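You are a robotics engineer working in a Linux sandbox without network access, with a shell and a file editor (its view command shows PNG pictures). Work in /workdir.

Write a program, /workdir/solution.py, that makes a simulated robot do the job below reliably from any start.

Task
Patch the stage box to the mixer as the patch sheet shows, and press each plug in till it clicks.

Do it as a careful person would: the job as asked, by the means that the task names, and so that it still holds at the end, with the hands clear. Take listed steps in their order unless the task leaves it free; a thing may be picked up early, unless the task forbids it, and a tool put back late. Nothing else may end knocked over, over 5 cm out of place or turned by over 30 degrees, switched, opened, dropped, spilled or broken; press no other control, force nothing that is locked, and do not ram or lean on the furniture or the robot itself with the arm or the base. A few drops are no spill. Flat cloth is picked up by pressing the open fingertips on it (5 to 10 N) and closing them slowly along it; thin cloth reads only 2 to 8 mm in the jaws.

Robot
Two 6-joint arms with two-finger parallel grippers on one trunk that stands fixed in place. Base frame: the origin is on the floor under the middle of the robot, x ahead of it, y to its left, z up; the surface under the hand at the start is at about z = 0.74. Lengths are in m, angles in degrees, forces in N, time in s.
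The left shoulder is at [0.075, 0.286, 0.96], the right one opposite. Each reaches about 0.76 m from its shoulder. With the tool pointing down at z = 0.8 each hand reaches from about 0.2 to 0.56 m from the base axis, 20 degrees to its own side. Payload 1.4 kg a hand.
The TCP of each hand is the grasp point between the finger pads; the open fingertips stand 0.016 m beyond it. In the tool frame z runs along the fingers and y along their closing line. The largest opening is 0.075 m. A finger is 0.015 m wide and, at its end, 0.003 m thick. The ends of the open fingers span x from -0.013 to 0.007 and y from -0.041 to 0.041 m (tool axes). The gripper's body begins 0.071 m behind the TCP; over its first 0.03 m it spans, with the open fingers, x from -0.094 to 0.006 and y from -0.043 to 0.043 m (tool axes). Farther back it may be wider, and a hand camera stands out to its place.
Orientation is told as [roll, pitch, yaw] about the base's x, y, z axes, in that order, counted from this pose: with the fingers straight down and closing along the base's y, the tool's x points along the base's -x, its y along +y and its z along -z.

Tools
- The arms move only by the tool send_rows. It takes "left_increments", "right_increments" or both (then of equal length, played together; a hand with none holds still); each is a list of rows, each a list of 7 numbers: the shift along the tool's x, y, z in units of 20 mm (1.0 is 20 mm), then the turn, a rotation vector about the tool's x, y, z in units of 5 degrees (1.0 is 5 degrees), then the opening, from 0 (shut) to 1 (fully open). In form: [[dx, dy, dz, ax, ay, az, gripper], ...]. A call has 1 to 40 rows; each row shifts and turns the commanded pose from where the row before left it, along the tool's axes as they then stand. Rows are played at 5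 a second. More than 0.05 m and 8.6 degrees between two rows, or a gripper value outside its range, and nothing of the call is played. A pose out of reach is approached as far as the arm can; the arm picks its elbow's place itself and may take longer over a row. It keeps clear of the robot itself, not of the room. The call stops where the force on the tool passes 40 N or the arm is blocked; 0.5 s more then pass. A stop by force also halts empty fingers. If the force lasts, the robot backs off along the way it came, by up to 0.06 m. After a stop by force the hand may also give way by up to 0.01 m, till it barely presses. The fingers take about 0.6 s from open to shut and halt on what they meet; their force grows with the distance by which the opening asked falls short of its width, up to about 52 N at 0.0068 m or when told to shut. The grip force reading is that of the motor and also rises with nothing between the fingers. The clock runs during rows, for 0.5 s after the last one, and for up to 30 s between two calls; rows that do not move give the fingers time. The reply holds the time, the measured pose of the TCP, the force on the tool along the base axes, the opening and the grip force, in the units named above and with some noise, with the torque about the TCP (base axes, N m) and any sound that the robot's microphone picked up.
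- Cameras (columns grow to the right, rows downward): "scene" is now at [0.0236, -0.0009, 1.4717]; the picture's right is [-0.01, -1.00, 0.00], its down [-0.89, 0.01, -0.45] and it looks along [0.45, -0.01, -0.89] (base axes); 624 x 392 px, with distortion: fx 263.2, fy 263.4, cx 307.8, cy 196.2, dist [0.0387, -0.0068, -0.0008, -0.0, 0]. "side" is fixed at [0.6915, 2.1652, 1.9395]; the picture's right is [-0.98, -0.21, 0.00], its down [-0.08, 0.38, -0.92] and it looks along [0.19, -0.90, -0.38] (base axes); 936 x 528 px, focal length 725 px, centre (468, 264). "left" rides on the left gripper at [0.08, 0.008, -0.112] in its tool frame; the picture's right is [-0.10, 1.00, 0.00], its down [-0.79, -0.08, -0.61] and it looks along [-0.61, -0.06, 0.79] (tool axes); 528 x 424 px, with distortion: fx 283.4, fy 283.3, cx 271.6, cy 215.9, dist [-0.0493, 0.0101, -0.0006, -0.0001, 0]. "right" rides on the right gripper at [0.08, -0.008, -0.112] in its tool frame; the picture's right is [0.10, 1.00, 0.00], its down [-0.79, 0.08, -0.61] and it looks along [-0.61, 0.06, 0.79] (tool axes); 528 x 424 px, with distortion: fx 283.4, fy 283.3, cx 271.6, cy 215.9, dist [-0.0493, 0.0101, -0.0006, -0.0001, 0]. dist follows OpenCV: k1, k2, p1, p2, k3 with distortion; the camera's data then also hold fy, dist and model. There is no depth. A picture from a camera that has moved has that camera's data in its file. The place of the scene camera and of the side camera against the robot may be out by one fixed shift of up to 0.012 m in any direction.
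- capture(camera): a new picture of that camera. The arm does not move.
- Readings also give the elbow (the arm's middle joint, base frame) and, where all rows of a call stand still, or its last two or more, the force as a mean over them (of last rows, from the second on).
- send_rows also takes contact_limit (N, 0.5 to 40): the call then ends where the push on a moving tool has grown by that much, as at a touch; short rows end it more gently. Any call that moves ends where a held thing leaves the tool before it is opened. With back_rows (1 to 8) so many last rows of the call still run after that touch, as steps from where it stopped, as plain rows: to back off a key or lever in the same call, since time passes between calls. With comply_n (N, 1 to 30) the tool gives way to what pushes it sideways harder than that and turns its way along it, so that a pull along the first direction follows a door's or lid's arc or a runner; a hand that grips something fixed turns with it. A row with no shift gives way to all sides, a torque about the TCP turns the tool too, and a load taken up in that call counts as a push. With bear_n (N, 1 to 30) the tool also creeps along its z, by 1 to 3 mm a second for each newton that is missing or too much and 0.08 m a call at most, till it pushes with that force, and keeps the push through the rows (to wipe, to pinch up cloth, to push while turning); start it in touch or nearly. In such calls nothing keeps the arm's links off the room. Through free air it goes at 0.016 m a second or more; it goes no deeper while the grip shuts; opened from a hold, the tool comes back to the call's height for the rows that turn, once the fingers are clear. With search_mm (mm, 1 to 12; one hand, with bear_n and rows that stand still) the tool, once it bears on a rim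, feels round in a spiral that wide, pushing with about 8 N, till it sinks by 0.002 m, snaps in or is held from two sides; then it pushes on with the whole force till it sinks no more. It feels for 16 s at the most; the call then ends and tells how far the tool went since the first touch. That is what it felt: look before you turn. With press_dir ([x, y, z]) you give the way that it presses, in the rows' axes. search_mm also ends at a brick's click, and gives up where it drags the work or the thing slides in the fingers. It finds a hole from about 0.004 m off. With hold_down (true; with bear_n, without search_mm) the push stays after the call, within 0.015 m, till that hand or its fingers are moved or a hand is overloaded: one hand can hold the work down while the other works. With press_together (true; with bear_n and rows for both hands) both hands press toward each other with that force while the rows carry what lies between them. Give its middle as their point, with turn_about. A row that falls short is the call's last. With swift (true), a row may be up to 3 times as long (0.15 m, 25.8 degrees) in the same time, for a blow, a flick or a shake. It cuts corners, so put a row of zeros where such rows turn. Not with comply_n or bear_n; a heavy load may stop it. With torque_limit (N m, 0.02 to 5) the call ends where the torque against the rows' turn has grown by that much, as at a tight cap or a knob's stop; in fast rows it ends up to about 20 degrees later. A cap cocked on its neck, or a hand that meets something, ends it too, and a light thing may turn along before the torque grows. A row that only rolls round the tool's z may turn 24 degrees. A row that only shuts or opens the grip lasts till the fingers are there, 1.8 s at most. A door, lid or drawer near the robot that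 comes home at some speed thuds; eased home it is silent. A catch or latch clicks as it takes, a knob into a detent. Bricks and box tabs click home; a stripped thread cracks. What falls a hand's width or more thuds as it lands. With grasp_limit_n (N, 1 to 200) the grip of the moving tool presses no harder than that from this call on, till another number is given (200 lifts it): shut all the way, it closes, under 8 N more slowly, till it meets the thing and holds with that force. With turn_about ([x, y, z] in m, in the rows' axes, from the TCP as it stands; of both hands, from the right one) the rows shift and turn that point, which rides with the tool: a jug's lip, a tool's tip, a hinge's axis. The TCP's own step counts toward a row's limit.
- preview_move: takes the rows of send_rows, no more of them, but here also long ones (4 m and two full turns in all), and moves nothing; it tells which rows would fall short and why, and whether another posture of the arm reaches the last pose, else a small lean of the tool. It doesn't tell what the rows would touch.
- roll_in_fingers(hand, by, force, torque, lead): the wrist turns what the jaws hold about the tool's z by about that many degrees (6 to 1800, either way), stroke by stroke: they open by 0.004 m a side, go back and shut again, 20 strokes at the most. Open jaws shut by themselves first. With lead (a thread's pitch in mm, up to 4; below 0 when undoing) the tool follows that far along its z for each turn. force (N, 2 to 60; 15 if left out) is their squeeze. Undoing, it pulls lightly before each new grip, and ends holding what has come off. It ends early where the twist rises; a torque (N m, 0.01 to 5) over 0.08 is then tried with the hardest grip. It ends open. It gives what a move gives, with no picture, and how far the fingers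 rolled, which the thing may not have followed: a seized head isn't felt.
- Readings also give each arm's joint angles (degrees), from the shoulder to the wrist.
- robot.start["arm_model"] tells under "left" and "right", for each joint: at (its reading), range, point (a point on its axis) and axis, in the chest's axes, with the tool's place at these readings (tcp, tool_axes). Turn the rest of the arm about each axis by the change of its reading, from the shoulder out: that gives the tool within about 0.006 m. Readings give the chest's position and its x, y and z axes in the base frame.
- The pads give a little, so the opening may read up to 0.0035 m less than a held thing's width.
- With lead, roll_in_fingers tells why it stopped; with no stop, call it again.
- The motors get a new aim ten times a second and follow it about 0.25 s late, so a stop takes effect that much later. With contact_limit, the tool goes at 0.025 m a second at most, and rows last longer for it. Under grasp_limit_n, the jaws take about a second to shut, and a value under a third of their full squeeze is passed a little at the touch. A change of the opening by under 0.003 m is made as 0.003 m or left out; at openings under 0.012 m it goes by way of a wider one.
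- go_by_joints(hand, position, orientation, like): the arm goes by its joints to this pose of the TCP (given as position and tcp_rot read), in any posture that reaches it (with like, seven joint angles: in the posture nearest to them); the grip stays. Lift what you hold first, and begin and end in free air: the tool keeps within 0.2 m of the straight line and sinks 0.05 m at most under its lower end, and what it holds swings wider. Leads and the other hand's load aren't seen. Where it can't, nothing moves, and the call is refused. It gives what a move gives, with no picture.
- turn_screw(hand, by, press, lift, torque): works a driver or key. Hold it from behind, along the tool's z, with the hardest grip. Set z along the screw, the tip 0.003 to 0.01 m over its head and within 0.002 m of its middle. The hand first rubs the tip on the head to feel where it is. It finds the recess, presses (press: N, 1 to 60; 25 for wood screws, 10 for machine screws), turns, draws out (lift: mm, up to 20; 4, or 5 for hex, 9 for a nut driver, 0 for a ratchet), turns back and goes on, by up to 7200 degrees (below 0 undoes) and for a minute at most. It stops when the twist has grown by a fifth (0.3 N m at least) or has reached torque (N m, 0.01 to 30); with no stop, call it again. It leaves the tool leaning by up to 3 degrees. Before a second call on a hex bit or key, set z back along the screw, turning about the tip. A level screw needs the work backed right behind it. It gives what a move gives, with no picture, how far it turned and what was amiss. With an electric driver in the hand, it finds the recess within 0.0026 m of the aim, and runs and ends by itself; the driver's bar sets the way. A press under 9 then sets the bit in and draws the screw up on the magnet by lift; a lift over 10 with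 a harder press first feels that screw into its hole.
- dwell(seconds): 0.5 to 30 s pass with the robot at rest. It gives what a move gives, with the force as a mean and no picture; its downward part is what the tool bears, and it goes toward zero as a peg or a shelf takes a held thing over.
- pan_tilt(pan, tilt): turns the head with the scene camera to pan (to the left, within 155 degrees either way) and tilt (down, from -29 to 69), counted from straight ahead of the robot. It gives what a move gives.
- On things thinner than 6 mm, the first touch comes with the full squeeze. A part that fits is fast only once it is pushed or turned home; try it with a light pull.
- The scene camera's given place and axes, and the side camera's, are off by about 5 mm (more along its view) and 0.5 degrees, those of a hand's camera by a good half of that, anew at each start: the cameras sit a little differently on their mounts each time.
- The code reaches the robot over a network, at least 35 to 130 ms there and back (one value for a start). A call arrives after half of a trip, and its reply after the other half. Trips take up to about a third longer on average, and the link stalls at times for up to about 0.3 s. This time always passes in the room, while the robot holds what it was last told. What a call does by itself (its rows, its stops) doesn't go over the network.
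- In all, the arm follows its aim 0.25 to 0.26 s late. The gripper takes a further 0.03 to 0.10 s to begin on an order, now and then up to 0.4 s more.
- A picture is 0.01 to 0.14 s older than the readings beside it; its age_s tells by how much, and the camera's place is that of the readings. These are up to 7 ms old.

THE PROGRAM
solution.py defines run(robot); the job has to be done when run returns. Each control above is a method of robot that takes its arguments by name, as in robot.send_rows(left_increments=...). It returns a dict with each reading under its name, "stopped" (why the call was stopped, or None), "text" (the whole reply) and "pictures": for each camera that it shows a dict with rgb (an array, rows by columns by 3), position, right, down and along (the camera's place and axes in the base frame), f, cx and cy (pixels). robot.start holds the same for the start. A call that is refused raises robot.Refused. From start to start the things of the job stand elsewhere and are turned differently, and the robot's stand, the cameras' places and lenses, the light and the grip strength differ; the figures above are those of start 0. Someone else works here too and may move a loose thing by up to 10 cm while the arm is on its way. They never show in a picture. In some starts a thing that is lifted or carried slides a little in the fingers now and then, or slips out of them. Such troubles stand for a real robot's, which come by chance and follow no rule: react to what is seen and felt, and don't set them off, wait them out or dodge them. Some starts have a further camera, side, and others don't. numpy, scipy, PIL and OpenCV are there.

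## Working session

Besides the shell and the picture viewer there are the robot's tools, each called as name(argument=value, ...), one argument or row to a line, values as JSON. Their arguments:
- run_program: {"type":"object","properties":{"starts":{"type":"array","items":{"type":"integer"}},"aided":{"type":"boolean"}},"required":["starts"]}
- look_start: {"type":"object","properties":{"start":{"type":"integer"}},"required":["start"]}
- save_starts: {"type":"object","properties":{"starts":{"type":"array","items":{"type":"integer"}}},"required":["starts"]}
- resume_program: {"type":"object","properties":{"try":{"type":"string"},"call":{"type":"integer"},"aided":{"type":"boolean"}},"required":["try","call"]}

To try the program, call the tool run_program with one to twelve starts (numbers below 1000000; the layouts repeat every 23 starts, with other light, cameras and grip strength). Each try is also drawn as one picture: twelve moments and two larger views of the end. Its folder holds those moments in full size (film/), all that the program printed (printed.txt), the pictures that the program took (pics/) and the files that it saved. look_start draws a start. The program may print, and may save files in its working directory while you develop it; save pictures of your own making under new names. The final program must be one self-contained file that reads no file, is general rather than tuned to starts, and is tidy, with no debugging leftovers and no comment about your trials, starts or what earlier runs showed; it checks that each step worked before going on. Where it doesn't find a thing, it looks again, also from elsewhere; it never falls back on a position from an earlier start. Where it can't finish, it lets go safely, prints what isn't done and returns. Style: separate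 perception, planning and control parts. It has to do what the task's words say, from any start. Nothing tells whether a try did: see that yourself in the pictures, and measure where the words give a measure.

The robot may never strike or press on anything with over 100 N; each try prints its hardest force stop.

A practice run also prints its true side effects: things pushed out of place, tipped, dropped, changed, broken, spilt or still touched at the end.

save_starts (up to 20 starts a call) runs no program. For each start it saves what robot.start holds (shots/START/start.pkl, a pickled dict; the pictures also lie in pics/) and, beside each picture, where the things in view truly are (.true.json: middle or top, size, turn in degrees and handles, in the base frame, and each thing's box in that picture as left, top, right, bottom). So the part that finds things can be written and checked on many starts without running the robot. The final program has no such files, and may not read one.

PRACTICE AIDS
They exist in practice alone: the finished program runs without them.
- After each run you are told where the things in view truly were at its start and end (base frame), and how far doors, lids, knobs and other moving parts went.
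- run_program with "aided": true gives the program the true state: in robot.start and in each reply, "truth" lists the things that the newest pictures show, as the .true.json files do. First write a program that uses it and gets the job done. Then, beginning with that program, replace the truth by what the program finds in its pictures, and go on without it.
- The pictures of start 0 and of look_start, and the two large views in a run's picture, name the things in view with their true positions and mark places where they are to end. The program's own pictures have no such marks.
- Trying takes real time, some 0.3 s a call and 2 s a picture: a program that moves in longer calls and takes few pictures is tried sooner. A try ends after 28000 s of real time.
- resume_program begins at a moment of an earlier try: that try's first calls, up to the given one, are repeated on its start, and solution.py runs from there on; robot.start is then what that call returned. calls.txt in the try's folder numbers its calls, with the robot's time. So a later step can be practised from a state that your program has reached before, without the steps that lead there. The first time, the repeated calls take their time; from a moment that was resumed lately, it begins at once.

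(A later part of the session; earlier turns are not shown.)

run_program(
  starts=[90,92,94,97,99,103,107,110,123,124,127,131],
)

```text
start 90: the program ran to its end; ended at 1645 s after 1365 calls; force stops 0; side effects: none; picture: runs/040_start90/film.png
truly, at the start (base frame, m): red lead middle [0.531, -0.392, 0.744]; red female plug middle [0.389, -0.371, 0.75], turned 86.0 degrees; red male plug middle [0.387, -0.421, 0.75], turned -36.0 degrees; blue lead middle [0.474, 0.125, 0.744]; blue female plug middle [0.347, 0.185, 0.75], turned 152.0 degrees; blue male plug middle [0.326, 0.14, 0.75], turned 147.0 degrees; yellow lead middle [0.514, 0.335, 0.745]; yellow female plug middle [0.375, 0.388, 0.75], turned -120.0 degrees; yellow male plug middle [0.374, 0.34, 0.75], turned -72.0 degrees; green lead middle [0.563, -0.303, 0.744]; green female plug middle [0.422, -0.276, 0.75], turned -21.0 degrees; green male plug middle [0.417, -0.327, 0.75], turned -111.0 degrees; orange lead middle [0.494, 0.265, 0.745]; orange female plug middle [0.358, 0.29, 0.75], turned -82.0 degrees; orange male plug middle [0.344, 0.246, 0.75], turned 102.0 degrees; six channel mixer middle [0.372, -0.052, 0.77], turned -96.0 degrees
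truly, at the end (base frame, m): red lead middle [0.488, 0.038, 0.823]; red female plug middle [0.558, 0.05, 0.817], turned 0.0 degrees; red male plug middle [0.441, -0.038, 0.816], turned -7.0 degrees; blue lead middle [0.55, 0.047, 0.845]; blue female plug middle [0.558, 0.006, 0.817], turned 1.0 degrees; blue male plug middle [0.451, 0.05, 0.816], turned -5.0 degrees; yellow lead middle [0.501, -0.078, 0.871]; yellow female plug middle [0.558, -0.038, 0.817], turned 1.0 degrees; yellow male plug middle [0.427, -0.168, 0.816], turned -4.0 degrees; green lead middle [0.551, -0.021, 0.902]; green female plug middle [0.558, -0.126, 0.817], turned -1.0 degrees; green male plug middle [0.445, 0.007, 0.816], turned -6.0 degrees; orange lead middle [0.502, -0.159, 0.922]; orange female plug middle [0.558, -0.17, 0.817], turned 0.0 degrees; orange male plug middle [0.431, -0.125, 0.816], turned -6.0 degrees; six channel mixer middle [0.372, -0.052, 0.77], turned -96.0 degrees
All leads are patched as the sheet shows.
SEATED 10 gF1

start 92: the program ran to its end; ended at 1808 s after 1528 calls; force stops 0; side effects: none; picture: runs/040_start92/film.png
truly, at the start (base frame, m): red lead middle [0.552, -0.407, 0.744]; red female plug middle [0.408, -0.423, 0.75], turned 101.0 degrees; red male plug middle [0.421, -0.471, 0.75], turned -52.0 degrees; blue lead middle [0.509, 0.07, 0.744]; blue female plug middle [0.367, 0.098, 0.75], turned -86.0 degrees; blue male plug middle [0.365, 0.048, 0.75], turned 72.0 degrees; yellow lead middle [0.391, 0.282, 0.745]; yellow female plug middle [0.259, 0.342, 0.75], turned -106.0 degrees; yellow male plug middle [0.246, 0.293, 0.75], turned -107.0 degrees; green lead middle [0.391, -0.358, 0.744]; green female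 plug middle [0.254, -0.309, 0.75], turned -94.0 degrees; green male plug middle [0.244, -0.358, 0.75], turned -83.0 degrees; orange lead middle [0.431, 0.263, 0.748]; orange female plug middle [0.288, 0.232, 0.75], turned 8.0 degrees; orange male plug middle [0.311, 0.185, 0.75], turned -71.0 degrees; six channel mixer middle [0.329, -0.131, 0.77], turned -87.0 degrees
truly, at the end (base frame, m): red lead middle [0.503, -0.124, 0.875]; red female plug middle [0.507, -0.015, 0.817], turned 2.0 degrees; red male plug middle [0.394, -0.106, 0.816], turned 3.0 degrees; blue lead middle [0.5, -0.07, 0.889]; blue female plug middle [0.511, -0.058, 0.818], turned 5.0 degrees; blue male plug middle [0.39, -0.018, 0.816], turned 4.0 degrees; yellow lead middle [0.491, -0.131, 0.875]; yellow female plug middle [0.513, -0.103, 0.817], turned 3.0 degrees; yellow male plug middle [0.402, -0.238, 0.817], turned 4.0 degrees; green lead middle [0.447, -0.191, 0.876]; green female plug middle [0.519, -0.19, 0.817], turned 3.0 degrees; green male plug middle [0.393, -0.062, 0.816], turned 3.0 degrees; orange lead middle [0.505, -0.186, 0.83]; orange female plug middle [0.522, -0.234, 0.817], turned 5.0 degrees; orange male plug middle [0.399, -0.194, 0.816], turned 2.0 degrees; six channel mixer middle [0.329, -0.131, 0.77], turned -87.0 degrees
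All leads are patched as the sheet shows.
SEATED 10

start 94: the program ran to its end; ended at 2372 s after 2085 calls; force stops 2, the hardest at 123 N; side effects: none; picture: runs/040_start94/film.png
truly, at the start (base frame, m): red lead middle [0.467, -0.349, 0.744]; red female plug middle [0.322, -0.355, 0.75], turned 69.0 degrees; red male plug middle [0.332, -0.404, 0.75], turned 95.0 degrees; blue lead middle [0.482, 0.205, 0.744]; blue female plug middle [0.339, 0.225, 0.75], turned 99.0 degrees; blue male plug middle [0.339, 0.175, 0.75], turned 76.0 degrees; yellow lead middle [0.399, 0.381, 0.744]; yellow female plug middle [0.26, 0.424, 0.75], turned 65.0 degrees; yellow male plug middle [0.253, 0.374, 0.75], turned -89.0 degrees; green lead middle [0.525, -0.319, 0.745]; green female plug middle [0.418, -0.223, 0.75], turned -124.0 degrees; green male plug middle [0.391, -0.26, 0.75], turned -70.0 degrees; orange lead middle [0.366, 0.263, 0.745]; orange female plug middle [0.253, 0.252, 0.75], turned -44.0 degrees; orange male plug middle [0.237, 0.204, 0.75], turned -105.0 degrees; six channel mixer middle [0.339, -0.008, 0.77], turned -92.0 degrees
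truly, at the end (base frame, m): red lead middle [0.523, 0.003, 0.87]; red female plug middle [0.507, 0.1, 0.817], turned -2.0 degrees; red male plug middle [0.406, 0.011, 0.816], turned -2.0 degrees; blue lead middle [0.491, 0.079, 0.841]; blue female plug middle [0.507, 0.055, 0.817], turned 0.0 degrees; blue male plug middle [0.41, 0.099, 0.816], turned -2.0 degrees; yellow lead middle [0.493, -0.006, 0.893]; yellow female plug middle [0.508, 0.012, 0.817], turned 1.0 degrees; yellow male plug middle [0.401, -0.121, 0.816], turned 1.0 degrees; green lead middle [0.517, 0.023, 0.88]; green female plug middle [0.508, -0.076, 0.817], turned 2.0 degrees; green male plug middle [0.408, 0.055, 0.816], turned -2.0 degrees; orange lead middle [0.52, -0.064, 0.844]; orange female plug middle [0.508, -0.12, 0.817], turned 1.0 degrees; orange male plug middle [0.403, -0.077, 0.816], turned -2.0 degrees
All leads are patched as the sheet shows.
SEATED 10 oF1 gF3

start 97: the program ran to its end; ended at 1666 s after 1396 calls; force stops 1, the hardest at 43 N; side effects: none; picture: runs/040_start97/film.png
truly, at the start (base frame, m): red lead middle [0.453, -0.503, 0.744]; red female plug middle [0.309, -0.493, 0.75], turned 85.0 degrees; red male plug middle [0.312, -0.543, 0.75], turned -63.0 degrees; blue lead middle [0.541, 0.019, 0.744]; blue female plug middle [0.41, 0.074, 0.75], turned 79.0 degrees; blue male plug middle [0.393, 0.027, 0.75], turned 128.0 degrees; yellow lead middle [0.415, 0.373, 0.744]; yellow female plug middle [0.283, 0.316, 0.75], turned 106.0 degrees; yellow male plug middle [0.309, 0.273, 0.75], turned -48.0 degrees; green lead middle [0.571, -0.388, 0.744]; green female plug middle [0.472, -0.355, 0.75], turned 66.0 degrees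; green male plug middle [0.452, -0.401, 0.75], turned -101.0 degrees; orange lead middle [0.467, 0.099, 0.744]; orange female plug middle [0.341, 0.161, 0.75], turned 124.0 degrees; orange male plug middle [0.319, 0.116, 0.75], turned -118.0 degrees; six channel mixer middle [0.392, -0.153, 0.77], turned -89.0 degrees
truly, at the end (base frame, m): red lead middle [0.535, -0.144, 0.853]; red female plug middle [0.558, -0.05, 0.817], turned -1.0 degrees; red male plug middle [0.457, -0.13, 0.816], turned 0.0 degrees; blue lead middle [0.56, -0.019, 0.897]; blue female plug middle [0.558, -0.095, 0.817], turned 1.0 degrees; blue male plug middle [0.457, -0.042, 0.816], turned 0.0 degrees; yellow lead middle [0.552, -0.241, 0.911]; yellow female plug middle [0.558, -0.139, 0.817], turned 0.0 degrees; yellow male plug middle [0.459, -0.263, 0.816], turned 0.0 degrees; green lead middle [0.563, -0.148, 0.874]; green female plug middle [0.558, -0.226, 0.817], turned -1.0 degrees; green male plug middle [0.458, -0.087, 0.816], turned 1.0 degrees; orange lead middle [0.552, -0.183, 0.838]; orange female plug middle [0.558, -0.27, 0.817], turned 0.0 degrees; orange male plug middle [0.459, -0.219, 0.816], turned 1.0 degrees; six channel mixer middle [0.392, -0.153, 0.77], turned -89.0 degrees
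All leads are patched as the sheet shows.
SEATED 10 bM1

start 99: the program ran to its end; ended at 1470 s after 1241 calls; force stops 0; side effects: none; picture: runs/040_start99/film.png
truly, at the start (base frame, m): red lead middle [0.586, -0.505, 0.744]; red female plug middle [0.456, -0.442, 0.75], turned 78.0 degrees; red male plug middle [0.441, -0.49, 0.75], turned -87.0 degrees; blue lead middle [0.561, 0.015, 0.744]; blue female plug middle [0.419, 0.042, 0.75], turned -87.0 degrees; blue male plug middle [0.416, -0.008, 0.75], turned 72.0 degrees; yellow lead middle [0.446, 0.349, 0.744]; yellow female plug middle [0.303, 0.324, 0.75], turned 92.0 degrees; yellow male plug middle [0.319, 0.277, 0.75], turned -62.0 degrees; green lead middle [0.474, -0.405, 0.744]; green female plug middle [0.348, -0.399, 0.75], turned 86.0 degrees; green male plug middle [0.333, -0.446, 0.75], turned -108.0 degrees; orange lead middle [0.485, 0.087, 0.744]; orange female plug middle [0.369, 0.153, 0.75], turned 69.0 degrees; orange male plug middle [0.339, 0.113, 0.75], turned -140.0 degrees; six channel mixer middle [0.385, -0.177, 0.77], turned -89.0 degrees
truly, at the end (base frame, m): red lead middle [0.574, -0.165, 0.883]; red female plug middle [0.576, -0.062, 0.817], turned -4.0 degrees; red male plug middle [0.451, -0.154, 0.816], turned 1.0 degrees; blue lead middle [0.555, -0.084, 0.846]; blue female plug middle [0.577, -0.107, 0.817], turned 1.0 degrees; blue male plug middle [0.449, -0.066, 0.817], turned 1.0 degrees; yellow lead middle [0.551, -0.179, 0.877]; yellow female plug middle [0.575, -0.151, 0.817], turned -1.0 degrees; yellow male plug middle [0.452, -0.286, 0.816], turned 2.0 degrees; green lead middle [0.578, -0.143, 0.898]; green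 female plug middle [0.574, -0.239, 0.817], turned -1.0 degrees; green male plug middle [0.451, -0.11, 0.816], turned 1.0 degrees; orange lead middle [0.573, -0.222, 0.872]; orange female plug middle [0.574, -0.283, 0.817], turned 1.0 degrees; orange male plug middle [0.452, -0.242, 0.816], turned 2.0 degrees; six channel mixer middle [0.385, -0.177, 0.77], turned -89.0 degrees
All leads are patched as the sheet shows.
SEATED 10

start 103: the program ran to its end; ended at 1712 s after 1357 calls; force stops 0; side effects: none; picture: runs/040_start103/film.png
truly, at the start (base frame, m): red lead middle [0.495, -0.366, 0.745]; red female plug middle [0.352, -0.38, 0.75], turned 20.0 degrees; red male plug middle [0.362, -0.429, 0.75], turned -75.0 degrees; blue lead middle [0.458, 0.128, 0.744]; blue female plug middle [0.329, 0.186, 0.75], turned -171.0 degrees; blue male plug middle [0.311, 0.14, 0.75], turned 127.0 degrees; yellow lead middle [0.568, 0.398, 0.744]; yellow female plug middle [0.424, 0.386, 0.75], turned 102.0 degrees; yellow male plug middle [0.435, 0.337, 0.75], turned 14.0 degrees; green lead middle [0.427, -0.321, 0.744]; green female plug middle [0.312, -0.234, 0.75], turned -116.0 degrees; green male plug middle [0.286, -0.278, 0.75], turned -70.0 degrees; orange lead middle [0.427, 0.32, 0.744]; orange female plug middle [0.283, 0.307, 0.75], turned -79.0 degrees; orange male plug middle [0.295, 0.258, 0.75], turned -71.0 degrees; six channel mixer middle [0.379, -0.046, 0.77], turned -92.0 degrees
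truly, at the end (base frame, m): red lead middle [0.538, -0.02, 0.94]; red female plug middle [0.558, 0.05, 0.817], turned 0.0 degrees; red male plug middle [0.446, -0.027, 0.816], turned -1.0 degrees; blue lead middle [0.533, 0.033, 0.838]; blue female plug middle [0.558, 0.005, 0.817], turned 1.0 degrees; blue male plug middle [0.449, 0.062, 0.816], turned -1.0 degrees; yellow lead middle [0.477, -0.084, 0.874]; yellow female plug middle [0.558, -0.038, 0.817], turned 0.0 degrees; yellow male plug middle [0.441, -0.157, 0.817], turned -3.0 degrees; green lead middle [0.541, -0.051, 0.936]; green female plug middle [0.558, -0.126, 0.817], turned 0.0 degrees; green male plug middle [0.447, 0.018, 0.816], turned -2.0 degrees; orange lead middle [0.545, -0.103, 0.857]; orange female plug middle [0.557, -0.171, 0.818], turned 1.0 degrees; orange male plug middle [0.443, -0.114, 0.816], turned -1.0 degrees; six channel mixer middle [0.379, -0.046, 0.77], turned -92.0 degrees
All leads are patched as the sheet shows.
SEATED 10

start 107: the program ran to its end; ended at 1679 s after 1442 calls; force stops 0; side effects: none; picture: runs/040_start107/film.png
truly, at the start (base frame, m): red lead middle [0.548, -0.307, 0.744]; red female plug middle [0.403, -0.307, 0.75], turned 94.0 degrees; red male plug middle [0.41, -0.357, 0.75], turned -58.0 degrees; blue lead middle [0.472, 0.13, 0.768]; blue female plug middle [0.372, 0.23, 0.75], turned -46.0 degrees; blue male plug middle [0.345, 0.188, 0.75], turned -128.0 degrees; yellow lead middle [0.498, 0.491, 0.744]; yellow female plug middle [0.358, 0.455, 0.75], turned 97.0 degrees; yellow male plug middle [0.377, 0.409, 0.75], turned -57.0 degrees; green lead middle [0.448, -0.203, 0.744]; green female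 plug middle [0.302, -0.191, 0.75], turned -138.0 degrees; green male plug middle [0.309, -0.24, 0.75], turned 163.0 degrees; orange lead middle [0.4, 0.231, 0.744]; orange female plug middle [0.278, 0.308, 0.75], turned 50.0 degrees; orange male plug middle [0.258, 0.263, 0.75], turned -104.0 degrees; six channel mixer middle [0.319, -0.013, 0.77], turned -90.0 degrees
truly, at the end (base frame, m): red lead middle [0.509, -0.009, 0.849]; red female plug middle [0.509, 0.083, 0.817], turned -1.0 degrees; red male plug middle [0.386, 0.008, 0.816], turned 0.0 degrees; blue lead middle [0.452, 0.002, 0.841]; blue female plug middle [0.508, 0.039, 0.817], turned -1.0 degrees; blue male plug middle [0.388, 0.096, 0.817], turned 0.0 degrees; yellow lead middle [0.52, -0.088, 0.865]; yellow female plug middle [0.506, -0.005, 0.817], turned -2.0 degrees; yellow male plug middle [0.386, -0.124, 0.816], turned 0.0 degrees; green lead middle [0.445, -0.051, 0.866]; green female plug middle [0.503, -0.092, 0.819], turned -3.0 degrees; green male plug middle [0.387, 0.052, 0.816], turned -1.0 degrees; orange lead middle [0.503, -0.076, 0.84]; orange female plug middle [0.5, -0.138, 0.818], turned -4.0 degrees; orange male plug middle [0.386, -0.08, 0.816], turned 1.0 degrees
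All leads are patched as the sheet shows.
SEATED 10

start 110: the program ran to its end; ended at 2601 s after 2345 calls; force stops 9, the hardest at 41 N; side effects: patch green lead male is still touched; patch blue lead is still touched; patch green lead is still touched; picture: runs/040_start110/film.png
truly, at the start (base frame, m): red lead middle [0.408, -0.413, 0.744]; red female plug middle [0.264, -0.404, 0.75], turned 91.0 degrees; red male plug middle [0.268, -0.453, 0.75], turned -62.0 degrees; blue lead middle [0.393, 0.14, 0.744]; blue female plug middle [0.248, 0.141, 0.75], turned -76.0 degrees; blue male plug middle [0.255, 0.092, 0.75], turned 82.0 degrees; yellow lead middle [0.524, 0.374, 0.744]; yellow female plug middle [0.38, 0.362, 0.75], turned 87.0 degrees; yellow male plug middle [0.391, 0.313, 0.75], turned -67.0 degrees; green lead middle [0.523, -0.32, 0.744]; green female plug middle [0.404, -0.31, 0.75], turned 104.0 degrees; green male plug middle [0.426, -0.355, 0.75], turned -61.0 degrees; orange lead middle [0.555, 0.232, 0.744]; orange female plug middle [0.413, 0.261, 0.75], turned 71.0 degrees; orange male plug middle [0.41, 0.211, 0.75], turned -83.0 degrees; six channel mixer middle [0.325, -0.113, 0.77], turned -91.0 degrees
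truly, at the end (base frame, m): red lead middle [0.454, -0.03, 0.835]; red female plug middle [0.514, 0.004, 0.817], turned -3.0 degrees; red male plug middle [0.391, -0.098, 0.816], turned 2.0 degrees; blue lead middle [0.466, -0.017, 0.838]; blue female plug middle [0.511, -0.042, 0.817], turned -4.0 degrees; blue male plug middle [0.392, -0.011, 0.816], turned 1.0 degrees; yellow lead middle [0.49, -0.206, 0.892]; yellow female plug middle [0.509, -0.085, 0.817], turned -3.0 degrees; yellow male plug middle [0.391, -0.23, 0.816], turned 4.0 degrees; green lead middle [0.468, -0.146, 0.849]; green female plug middle [0.506, -0.172, 0.817], turned -2.0 degrees; green male plug middle [0.393, -0.054, 0.82], turned 0.0 degrees; orange lead middle [0.461, -0.253, 0.914]; orange female plug middle [0.504, -0.217, 0.817], turned -3.0 degrees; orange male plug middle [0.391, -0.187, 0.816], turned 0.0 degrees; six channel mixer middle [0.325, -0.12, 0.77], turned -90.0 degrees
TIME UP
SEATED 9 gM4 yM2 bM1

start 123: the program ran to its end; ended at 1651 s after 1371 calls; force stops 0; side effects: none; picture: runs/040_start123/film.png
truly, at the start (base frame, m): red lead middle [0.459, -0.421, 0.745]; red female plug middle [0.32, -0.449, 0.75], turned 93.0 degrees; red male plug middle [0.332, -0.497, 0.75], turned 120.0 degrees; blue lead middle [0.375, 0.161, 0.744]; blue female plug middle [0.233, 0.131, 0.75], turned -65.0 degrees; blue male plug middle [0.25, 0.084, 0.75], turned 97.0 degrees; yellow lead middle [0.469, 0.324, 0.746]; yellow female plug middle [0.333, 0.371, 0.75], turned -100.0 degrees; yellow male plug middle [0.323, 0.325, 0.75], turned -84.0 degrees; green lead middle [0.43, -0.351, 0.745]; green female plug middle [0.285, -0.336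, 0.75], turned -90.0 degrees; green male plug middle [0.289, -0.386, 0.75], turned 95.0 degrees; orange lead middle [0.45, 0.276, 0.744]; orange female plug middle [0.307, 0.243, 0.75], turned -68.0 degrees; orange male plug middle [0.327, 0.199, 0.75], turned -65.0 degrees; six channel mixer middle [0.279, -0.116, 0.77], turned -94.0 degrees
truly, at the end (base frame, m): red lead middle [0.453, -0.103, 0.872]; red female plug middle [0.459, -0.011, 0.817], turned 0.0 degrees; red male plug middle [0.347, -0.098, 0.816], turned -3.0 degrees; blue lead middle [0.429, -0.012, 0.817]; blue female plug middle [0.459, -0.056, 0.817], turned 0.0 degrees; blue male plug middle [0.353, -0.011, 0.816], turned -4.0 degrees; yellow lead middle [0.454, -0.203, 0.897]; yellow female plug middle [0.459, -0.1, 0.817], turned 0.0 degrees; yellow male plug middle [0.337, -0.23, 0.816], turned -3.0 degrees; green lead middle [0.461, -0.11, 0.911]; green female plug middle [0.459, -0.188, 0.818], turned 1.0 degrees; green male plug middle [0.351, -0.055, 0.816], turned -3.0 degrees; orange lead middle [0.456, -0.163, 0.855]; orange female plug middle [0.458, -0.231, 0.817], turned 1.0 degrees; orange male plug middle [0.341, -0.186, 0.816], turned -2.0 degrees; six channel mixer middle [0.279, -0.116, 0.77], turned -94.0 degrees
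All leads are patched as the sheet shows.
SEATED 10 rF1

start 124: the program ran to its end; ended at 1729 s after 1415 calls; force stops 0; side effects: none; picture: runs/040_start124/film.png
truly, at the start (base frame, m): red lead middle [0.556, -0.413, 0.745]; red female plug middle [0.412, -0.411, 0.75], turned 79.0 degrees; red male plug middle [0.418, -0.46, 0.75], turned 96.0 degrees; blue lead middle [0.608, 0.044, 0.744]; blue female plug middle [0.494, 0.129, 0.75], turned -175.0 degrees; blue male plug middle [0.467, 0.087, 0.75], turned 169.0 degrees; yellow lead middle [0.598, 0.305, 0.744]; yellow female plug middle [0.461, 0.353, 0.75], turned 63.0 degrees; yellow male plug middle [0.452, 0.304, 0.75], turned -91.0 degrees; green lead middle [0.587, -0.351, 0.745]; green female plug middle [0.45, -0.303, 0.75], turned -105.0 degrees; green male plug middle [0.443, -0.351, 0.75], turned -94.0 degrees; orange lead middle [0.486, 0.215, 0.744]; orange female plug middle [0.341, 0.22, 0.75], turned 80.0 degrees; orange male plug middle [0.347, 0.17, 0.75], turned -74.0 degrees; six channel mixer middle [0.374, -0.116, 0.77], turned -88.0 degrees
truly, at the end (base frame, m): red lead middle [0.553, -0.114, 0.88]; red female plug middle [0.558, -0.001, 0.817], turned -1.0 degrees; red male plug middle [0.439, -0.092, 0.816], turned 2.0 degrees; blue lead middle [0.519, -0.017, 0.833]; blue female plug middle [0.559, -0.044, 0.817], turned 0.0 degrees; blue male plug middle [0.436, -0.004, 0.816], turned 2.0 degrees; yellow lead middle [0.533, -0.108, 0.868]; yellow female plug middle [0.558, -0.088, 0.817], turned 1.0 degrees; yellow male plug middle [0.445, -0.224, 0.816], turned 4.0 degrees; green lead middle [0.556, -0.075, 0.905]; green female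 plug middle [0.558, -0.176, 0.817], turned 0.0 degrees; green male plug middle [0.439, -0.048, 0.816], turned 2.0 degrees; orange lead middle [0.488, -0.239, 0.838]; orange female plug middle [0.558, -0.22, 0.817], turned 0.0 degrees; orange male plug middle [0.443, -0.18, 0.817], turned 3.0 degrees; six channel mixer middle [0.374, -0.116, 0.77], turned -88.0 degrees
All leads are patched as the sheet shows.
SEATED 10 oF1 yM1

start 127: the program ran to its end; ended at 1713 s after 1386 calls; force stops 0; side effects: none; picture: runs/040_start127/film.png
truly, at the start (base frame, m): red lead middle [0.542, -0.479, 0.744]; red female plug middle [0.398, -0.475, 0.75], turned 93.0 degrees; red male plug middle [0.403, -0.525, 0.75], turned -60.0 degrees; blue lead middle [0.529, 0.032, 0.745]; blue female plug middle [0.374, 0.061, 0.75], turned 78.0 degrees; blue male plug middle [0.401, 0.017, 0.75], turned 66.0 degrees; yellow lead middle [0.407, 0.329, 0.744]; yellow female plug middle [0.27, 0.281, 0.75], turned 102.0 degrees; yellow male plug middle [0.294, 0.237, 0.75], turned -52.0 degrees; green lead middle [0.385, -0.356, 0.744]; green female plug middle [0.242, -0.374, 0.75], turned -69.0 degrees; green male plug middle [0.255, -0.422, 0.75], turned -60.0 degrees; orange lead middle [0.544, 0.083, 0.745]; orange female plug middle [0.433, 0.169, 0.75], turned -117.0 degrees; orange male plug middle [0.404, 0.134, 0.75], turned 68.0 degrees; six channel mixer middle [0.329, -0.159, 0.77], turned -85.0 degrees
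truly, at the end (base frame, m): red lead middle [0.416, -0.046, 0.834]; red female plug middle [0.507, -0.05, 0.817], turned 0.0 degrees; red male plug middle [0.393, -0.133, 0.817], turned 5.0 degrees; blue lead middle [0.481, -0.019, 0.909]; blue female plug middle [0.508, -0.094, 0.817], turned 2.0 degrees; blue male plug middle [0.385, -0.043, 0.816], turned 3.0 degrees; yellow lead middle [0.51, -0.245, 0.882]; yellow female plug middle [0.508, -0.139, 0.817], turned -1.0 degrees; yellow male plug middle [0.406, -0.262, 0.816], turned 6.0 degrees; green lead middle [0.441, -0.22, 0.867]; green female plug middle [0.508, -0.226, 0.817], turned -2.0 degrees; green male plug middle [0.39, -0.087, 0.816], turned 7.0 degrees; orange lead middle [0.476, -0.236, 0.832]; orange female plug middle [0.508, -0.27, 0.817], turned 1.0 degrees; orange male plug middle [0.401, -0.219, 0.816], turned 7.0 degrees; six channel mixer middle [0.329, -0.159, 0.77], turned -85.0 degrees
All leads are patched as the sheet shows.
SEATED 10 oF1 rM1

start 131: the program ran to its end; ended at 2339 s after 1893 calls; force stops 1, the hardest at 40 N; side effects: none; picture: runs/040_start131/film.png
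truly, at the start (base frame, m): red lead middle [0.405, -0.38, 0.744]; red female plug middle [0.287, -0.296, 0.75], turned 59.0 degrees; red male plug middle [0.264, -0.341, 0.75], turned -93.0 degrees; blue lead middle [0.477, 0.262, 0.744]; blue female plug middle [0.344, 0.291, 0.75], turned 91.0 degrees; blue male plug middle [0.343, 0.241, 0.75], turned -82.0 degrees; yellow lead middle [0.437, 0.424, 0.745]; yellow female plug middle [0.308, 0.488, 0.75], turned -102.0 degrees; yellow male plug middle [0.291, 0.442, 0.75], turned -86.0 degrees; green lead middle [0.415, -0.276, 0.744]; green female plug middle [0.307, -0.18, 0.75], turned -116.0 degrees; green male plug middle [0.279, -0.221, 0.75], turned -105.0 degrees; orange lead middle [0.312, 0.38, 0.744]; orange female plug middle [0.181, 0.319, 0.75], turned 150.0 degrees; orange male plug middle [0.208, 0.277, 0.75], turned -69.0 degrees; six channel mixer middle [0.27, 0.049, 0.77], turned -91.0 degrees
truly, at the end (base frame, m): red lead middle [0.436, 0.045, 0.889]; red female plug middle [0.442, 0.154, 0.817], turned -3.0 degrees; red male plug middle [0.336, 0.07, 0.816], turned -2.0 degrees; blue lead middle [0.384, 0.153, 0.843]; blue female plug middle [0.444, 0.11, 0.817], turned -1.0 degrees; blue male plug middle [0.338, 0.158, 0.816], turned -2.0 degrees; yellow lead middle [0.386, 0.047, 0.893]; yellow female plug middle [0.443, 0.065, 0.817], turned 1.0 degrees; yellow male plug middle [0.334, -0.062, 0.816], turned 1.0 degrees; green lead middle [0.449, 0.075, 0.87]; green female plug middle [0.442, -0.022, 0.817], turned -3.0 degrees; green male plug middle [0.337, 0.114, 0.816], turned -1.0 degrees; orange lead middle [0.44, 0.004, 0.844]; orange female plug middle [0.441, -0.066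, 0.817], turned 0.0 degrees; orange male plug middle [0.334, -0.018, 0.816], turned 0.0 degrees; six channel mixer middle [0.269, 0.049, 0.77], turned -91.0 degrees
All leads are patched as the sheet shows.
SEATED 10 gM5 bM4
```

```bash
cd /workdir && ls runs | tail -30 && grep -n "STOP" runs/040_start94/log.txt | head -20; cat seq.sh; cat tab.sh
```

```text
034_start80
034_start85
035_start100
035_start101
035_start104
035_start106
035_start108
035_start82
035_start84
035_start86
035_start87
035_start88
035_start89
035_start96
036_start104
037_start104
038_start100
039_start82
040_start103
040_start107
040_start110
040_start123
040_start124
040_start127
040_start131
040_start90
040_start92
040_start94
040_start97
040_start99
99:   #147 left {} t208 F [-4.2  4.   0.9] w 0.0181 STOP stopped in row 4 (left hand): the arm was blocked; the commanded pose is now the measured one ['stopped in row 4 (left hand): the arm was blocked; the commanded pose is now the measured one']
101:   #148 left {} t212 F [ 0.4 -0.8  0.5] w 0.0184 STOP stopped in row 17 (left hand): the force on the tool passed its limit at 123 N (the readings are from after the stop); the commanded pose is now the measured one ['stopped in row 17 (left hand): the force on the tool passed its limit at 123 N (the readings are from after the stop); the commanded pose is now the measured one']
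929: #765 left {} t829 F [1.4 0.  2.8] w 0.0379 STOP stopped in row 3 (left hand): the force on the tool passed its limit at 40 N (the readings are from after the stop); the commanded pose is now the measured one ['stopped in row 3 (left hand): the force on the tool passed its limit at 40 N (the readings are from after the stop); the commanded pose is now the measured one']
#!/bin/bash
# seq.sh RUN_START [maxchars]: one-line story
f=$(ls -d runs/$1*)/log.txt
python3 - "$f" "${2:-1500}" "${3:-0}" <<'PY'
import sys,re
out=[];last=None;pic=0
for n,l in enumerate(open(sys.argv[1]),1):
    m=re.search(r'pic(\d+)',l)
    if m: pic=int(m[1])
    if n<int(sys.argv[3]): continue
    m=re.match(r' *> (pick|hand_over|insert|put_down|pull_aside|wipe|tug|free_cord|try_socket) (\w+) (\w)\w+ plug call\d+ t(\d+)',l)
    if m:
        who=m[2][0]+m[3].upper()
        if who!=last: out.append('\n%s@%s[L%d p%d]'%(who,m[4],n,pic+1));last=who
        out.append({'pick':'P','hand_over':'H','insert':'I','put_down':'DOWN','pull_aside':'ASIDE','wipe':'w','tug':'TUG','free_cord':'FREE','try_socket':'t'}[m[1]])
    elif l.lstrip().startswith('!!'): out.append('{p%d L%d %s}'%(pic,n,re.sub(r'\w+ (fe)?male plug|the | on its way| it was','',l.split(':',1)[-1]).strip()[:32]))
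    elif 'heard' in l: out.append(re.search(r'heard: (\w+)',l)[1])
    elif 'STOP' in l: out.append('STOP')
    elif 'FAILED' in l: out.append('x')
    elif 'NEW PLACE' in l and pic>12: out.append('MOVED')
    elif '> inspect' in l: out.append('\nINSPECT')
print(' '.join(out)[:int(sys.argv[2])])
PY
#!/bin/bash
# tab.sh RUN: compact story of each start
for d in runs/$1_start*; do r=$(basename $d); echo "${r#*start}: $(./seq.sh $r 90000 | sed -E 's/@[0-9]+\[[^]]*\]//; s/\{p[0-9]+ L[0-9]+ ([^}]*)\}/{\1}/g; s/ P H I t snap ?$//; s/\{[^}]*held up\}/!h/g; s/\{is nowhere[^}]*\}/!n/g; s/\{[^}]*did not get[^}]*\}/!g/g; s/\{[^}]*not where\}/!w/g; s/\{is not in[^}]*\}/!e/g; s/\{[^}]*missed[^}]*\}/!m/g; s/\{does not go in\}/!i/g;s/\{[^}]*no longer[^}]*\}/!l/g;s/\{no hand[^}]*\}/!c/g; s/\{[^}]*\}/!?/g; s/snap/./g; s/ //g; s/^(..)(.+)$/\1:\2/' | cut -c1-${2:-32} | head -${3:-12} | tr '\n' ' ')"; done
```

```bash
cd /workdir && cat dev/hooks.py; wc -l src/*
```

```text
import pickle, time, traceback
np.set_printoptions(precision=1,suppress=True,linewidth=220)
DEV={'n':0,'call':0,'fits':[],'truth':{},'pics':{},'depth':0}
CAP=2600
SC=np.r_[[1000]*3,[1/DEG]*3]
def desc(g):
    z=g[:3,2];b=np.arccos(-z[2])/DEG*(1 if g[2,0]<0 else -1);c=apply(g,CAMERA_MOUNT['left'][:3,3]*[1,0,1])
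    return '%s%.0f b%.0f f%.0f'%('R' if holds_rear(g) else 'N',apply(g,8*MM*Z)[2]*1000,b,np.arctan2(z[1],z[0])/DEG)
LOG=[]
def say(*a):
    if not LOG: LOG.append(open('log.txt','w'))
    LOG[0].write(' '*DEV['depth']+' '.join(str(x) for x in a)+'\n');LOG[0].flush()
import builtins
def print(*a):
    say('!!',*a)
    if ' plug: ' not in str(a[0]) or 'Traceback' in str(a[0]): builtins.print(*a)
class TimeUp(BaseException): pass
class Spy:
    def __init__(s,r): s.r=r;s.start=r.start;s.Refused=r.Refused
    def capture(s,camera):
        r=s.r.capture(camera=camera);DEV['n']+=camera in HANDS;DEV['call']+=1
        for t in r.get('truth',[]): DEV['truth'][t['name']]=t
        return r
    def send_rows(s,**k):
        if DEV.get('preview') and len(list(k.values())[0])>4:
            t=s.r.preview_move(**{a:b for a,b in k.items() if 'incr' in a})['text'];DEV['call']+=1
            if 'short' in t or DEV['preview']==1: say('PREVIEW',t[:600]);DEV['preview']=2
        r=s.r.send_rows(**k);DEV['call']+=1
        if r['clock']>CAP: raise TimeUp()
        h='left' if 'left_increments' in k else 'right'
        extra=[l for l in r['text'].split('\n') if l.strip() and not l.startswith(('left','right','chest','head','clock','stops so'))]
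        F=np.array(r[h+'_contact_force'])
        if extra or r['stopped'] or len(k)>1 or np.linalg.norm(F)>18: say('#%d'%DEV['call'],h,{a:b for a,b in k.items() if 'incr' not in a and a!='press_dir'},'t%.0f'%r['clock'],'F',F,'w',r[h+'_gripper_width'],'STOP' if r['stopped'] else '',r['stopped'] or '',extra)
        return r
    def go_by_joints(s,**k):
        DEV['call']+=1
        try: r=s.r.go_by_joints(**k)
        except Exception as e: say('RELAX REFUSED',e);raise
        extra=[l for l in r['text'].split('\n') if l.strip() and not l.startswith(('left','right','chest','head','clock'))]
        d=(np.array(r[k['hand']+'_position'])-k['position'])*1000
        if any('heard' in l for l in extra) or r['stopped'] or abs(d).max()>12: say('RELAX',d,r['stopped'],extra)
        return r
    def __getattr__(s,n): return getattr(s.r,n)
def wrap(cls,name,after=None,before=None):
    f=getattr(cls,name)
    def g(self,*a,**k):
        if before: say('>',name,before(self,*a,**k));DEV['depth']+=1
        try: r=f(self,*a,**k)
        finally:
            if before: DEV['depth']-=1
        if after:
            t=after(self,r,*a,**k)
            if t: say(name,t)
        return r
    setattr(cls,name,g)
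def _pic(self,p,hand):
    p.n=DEV['n'];DEV['pics'][p.n]=dict(pose=p.pose,panels=p.panels,grippers=p.grippers,hand=hand,call=DEV['call'],read=p.read,focal=p.focal,centre=p.centre,distortion=p.distortion)
wrap(Arms,'picture',_pic)
_fp=fit_plug
def fit_plug(picture,colour,kind,prior,stiff,*a,**k):
    f=_fp(picture,colour,kind,prior,stiff,*a,**k)
    if kind and 'least_score' not in k:
        DEV['fits'].append(('plug',picture.n,picture.pose,colour,kind,f.pose,f.with_stripe,prior,stiff))
        say('pic%d %s fit'%(picture.n,picture.hand),colour,kind,'share %.2f n%.0f sc%.1f fr%.2f st%d'%(f.share,f.count,f.score,f.front,f.with_stripe),step_between(prior,f.pose)*SC,'' if f.good() else 'BAD')
    return f
_fps=find_plugs
def find_plugs(picture,colour,*a):
    r=_fps(picture,colour,*a)
    for f in r:
        DEV['fits'].append(('plug',picture.n,picture.pose,colour,f.kind() or 'female',f.pose,f.with_stripe,None,None));say(' found',colour,f.kind(),'fr%.2f s%.2f n%.0f sc%.1f st%d'%(f.front,f.share,f.count,f.score,f.with_stripe),f.pose[:3,3]*1000,f.pose[:3,2])
    return r
def _scan(self,r,p,*a):
    o=[]
    for pl in r:
        t=DEV['truth'].get(str(pl));o.append('%s%s%s%s'%(pl.colour[0],pl.kind[0],(pl.middle()*1000).round().astype(int),'' if not t else 'e%.0f'%(1000*np.linalg.norm(pl.middle()-t['centre']))))
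    return 'pic%d '%p.n+' '.join(o)
wrap(Job,'scan',_scan)
_fpa=fit_panel
def fit_panel(picture,name,pose,a,b):
    f=_fpa(picture,name,pose,a,b)
    if b<=2*DEG and a>2.5*MM:
        DEV['fits'].append(('panel',picture.n,picture.pose,name,f.pose));say('pic%d'%picture.n,name,'share %.2f n%.0f/%.0f'%(f.share,f.count,f.expected),step_between(pose,f.pose)*SC)
    return f
for _n in ('pick','insert','hand_over','locate','put_down','pull_aside','recover','try_socket','tug','free_cord','drive_home','lift_clear'): wrap(Job,_n,before=lambda s,p,*a,**k:'%s call%d t%.0f cpu%.0f'%(p,DEV['call'],s.arms.reading['clock'],time.process_time()))
wrap(Job,'study_grasp',lambda s,r,p,*a,**k:'%s %s w%.1f'%(s.hand,desc(s.held),s.arms.opening(s.hand)*1000))
wrap(Job,'sight_socket',lambda s,r,p,*a,**k:'tip %s tilt %s F %s'%(r[1]*1000,step_between(r[0],p.pose)[3:]/DEG,s.arms.force(s.hand)))
wrap(GraspPlanner,'picks',lambda s,r,*a:['%.1f %s %s o%.0f'%(c,h,desc(g),o*1000) for c,h,g,o in r[:2]] or 'none')
wrap(GraspPlanner,'next_hand_over',lambda s,r,g,held,*a:'%s at %s gap %.0f'%(desc(r[0]),(r[1][:3,3]*1000).round(),grasps_gap(g,held,r[0][None])[0]*1000))
wrap(GraspPlanner,'lowering',lambda s,r,h,held,now,l:'%s land %s'%([(forward(h,q)[:3,3]*1000).round() for q in r],apply(l,22*MM*Z)*1000))
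wrap(Arms,'grip',lambda s,r,h,o:'w%.1f'%(s.opening(h)*1000) if o==0 and not s.holds_plug(h) else '')
wrap(Arms,'settle',lambda s,r,h,goal,*a,**k:'%s'%(step_between(goal,s.tool(h))*SC))
wrap(Arms,'follow',lambda s,r,h,path,*a,**k:('lag %s F %s'%(s.lags[h][0]*1000,s.force(h)) if np.linalg.norm(s.lags[h][0])>0.008 else '') if r else 'FAILED lag '+str(s.lags[h].ravel()*SC)+' %s miss %s goal %s q %s now %s'%(h,step_between(forward(h,path[-1]),s.tool(h))*SC,forward(h,path[-1])[:3,3]*1000,s.calibration.read_joints(h,path[-1])/DEG,s._read_joints(h)/DEG))
wrap(Job,'press',lambda s,r,p,socket,held,d,f:'%dN %s'%(f,step_between(socket,s.arms.tool(s.hand)@inverse(held))*SC))
def dump(job=None):
    pickle.dump({'fits':DEV['fits'],'pics':DEV['pics'],'panels':job and {n:job.calibration.panel(n) for n in job.calibration.place_of},'cal':job and job.calibration.__dict__|{'mount_fits':{}},'plugs':job and {str(p):p.pose for p in job.plugs}},open('log.pkl','wb'))

for _n in ('find_panel_again','survey','calibrate','read_sheet','inspect','withdraw','give_way'): wrap(Job,_n,before=lambda s,*a,**k:'%s call%d t%.0f cpu%.0f'%(a,DEV['call'],s.arms.reading['clock'],time.process_time()))
wrap(Calibration,'add_sight',lambda s,r,hand,read,cam,name,fit,moved:'pic%d %s %s s%.2f %s %s'%(DEV['n'],hand,name,fit.share,fit.pose[:3,3]*1000,'NEW PLACE' if moved else ''))
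wrap(Job,'look_into_sockets',lambda s,r,*a:{str(p):round(h*1000,1) for p,h in r.items()} or 'nothing')
_sis=sight_in_socket
def sight_in_socket(*a):
    r=_sis(*a)
    if r: say('   sight',r.offset*1000,stance_in_socket([r])[0][2,3]*1000,stance_in_socket([r])[1]*1000)
    return r
wrap(Job,'read_sheet',lambda s,r:[(str(p),p.index) for p in s.plugs])
wrap(Job,'__init__',lambda s,r,*a:DEV.update(job=s))
_run=run
def run(robot):
    try: _run(Spy(robot))
    except TimeUp: print('TIME UP')
    except Exception: print(traceback.format_exc())
    job=DEV['job']
    import resource
    print('SEATED',len(job.room.seated),*['%s%s%d'%(p.colour[0],p.kind[0].upper(),p.setbacks) for p in job.plugs if p.setbacks])
    dump(job)
    40 src/00_head.py
   137 src/10_geometry.py
    73 src/12_gripper.py
   249 src/20_picture.py
   131 src/30_panels.py
   350 src/35_plugs.py
    74 src/40_sheet.py
    87 src/50_calibration.py
   247 src/60_space.py
   369 src/65_grasps.py
   151 src/70_control.py
   770 src/80_job.py
  2678 total
```

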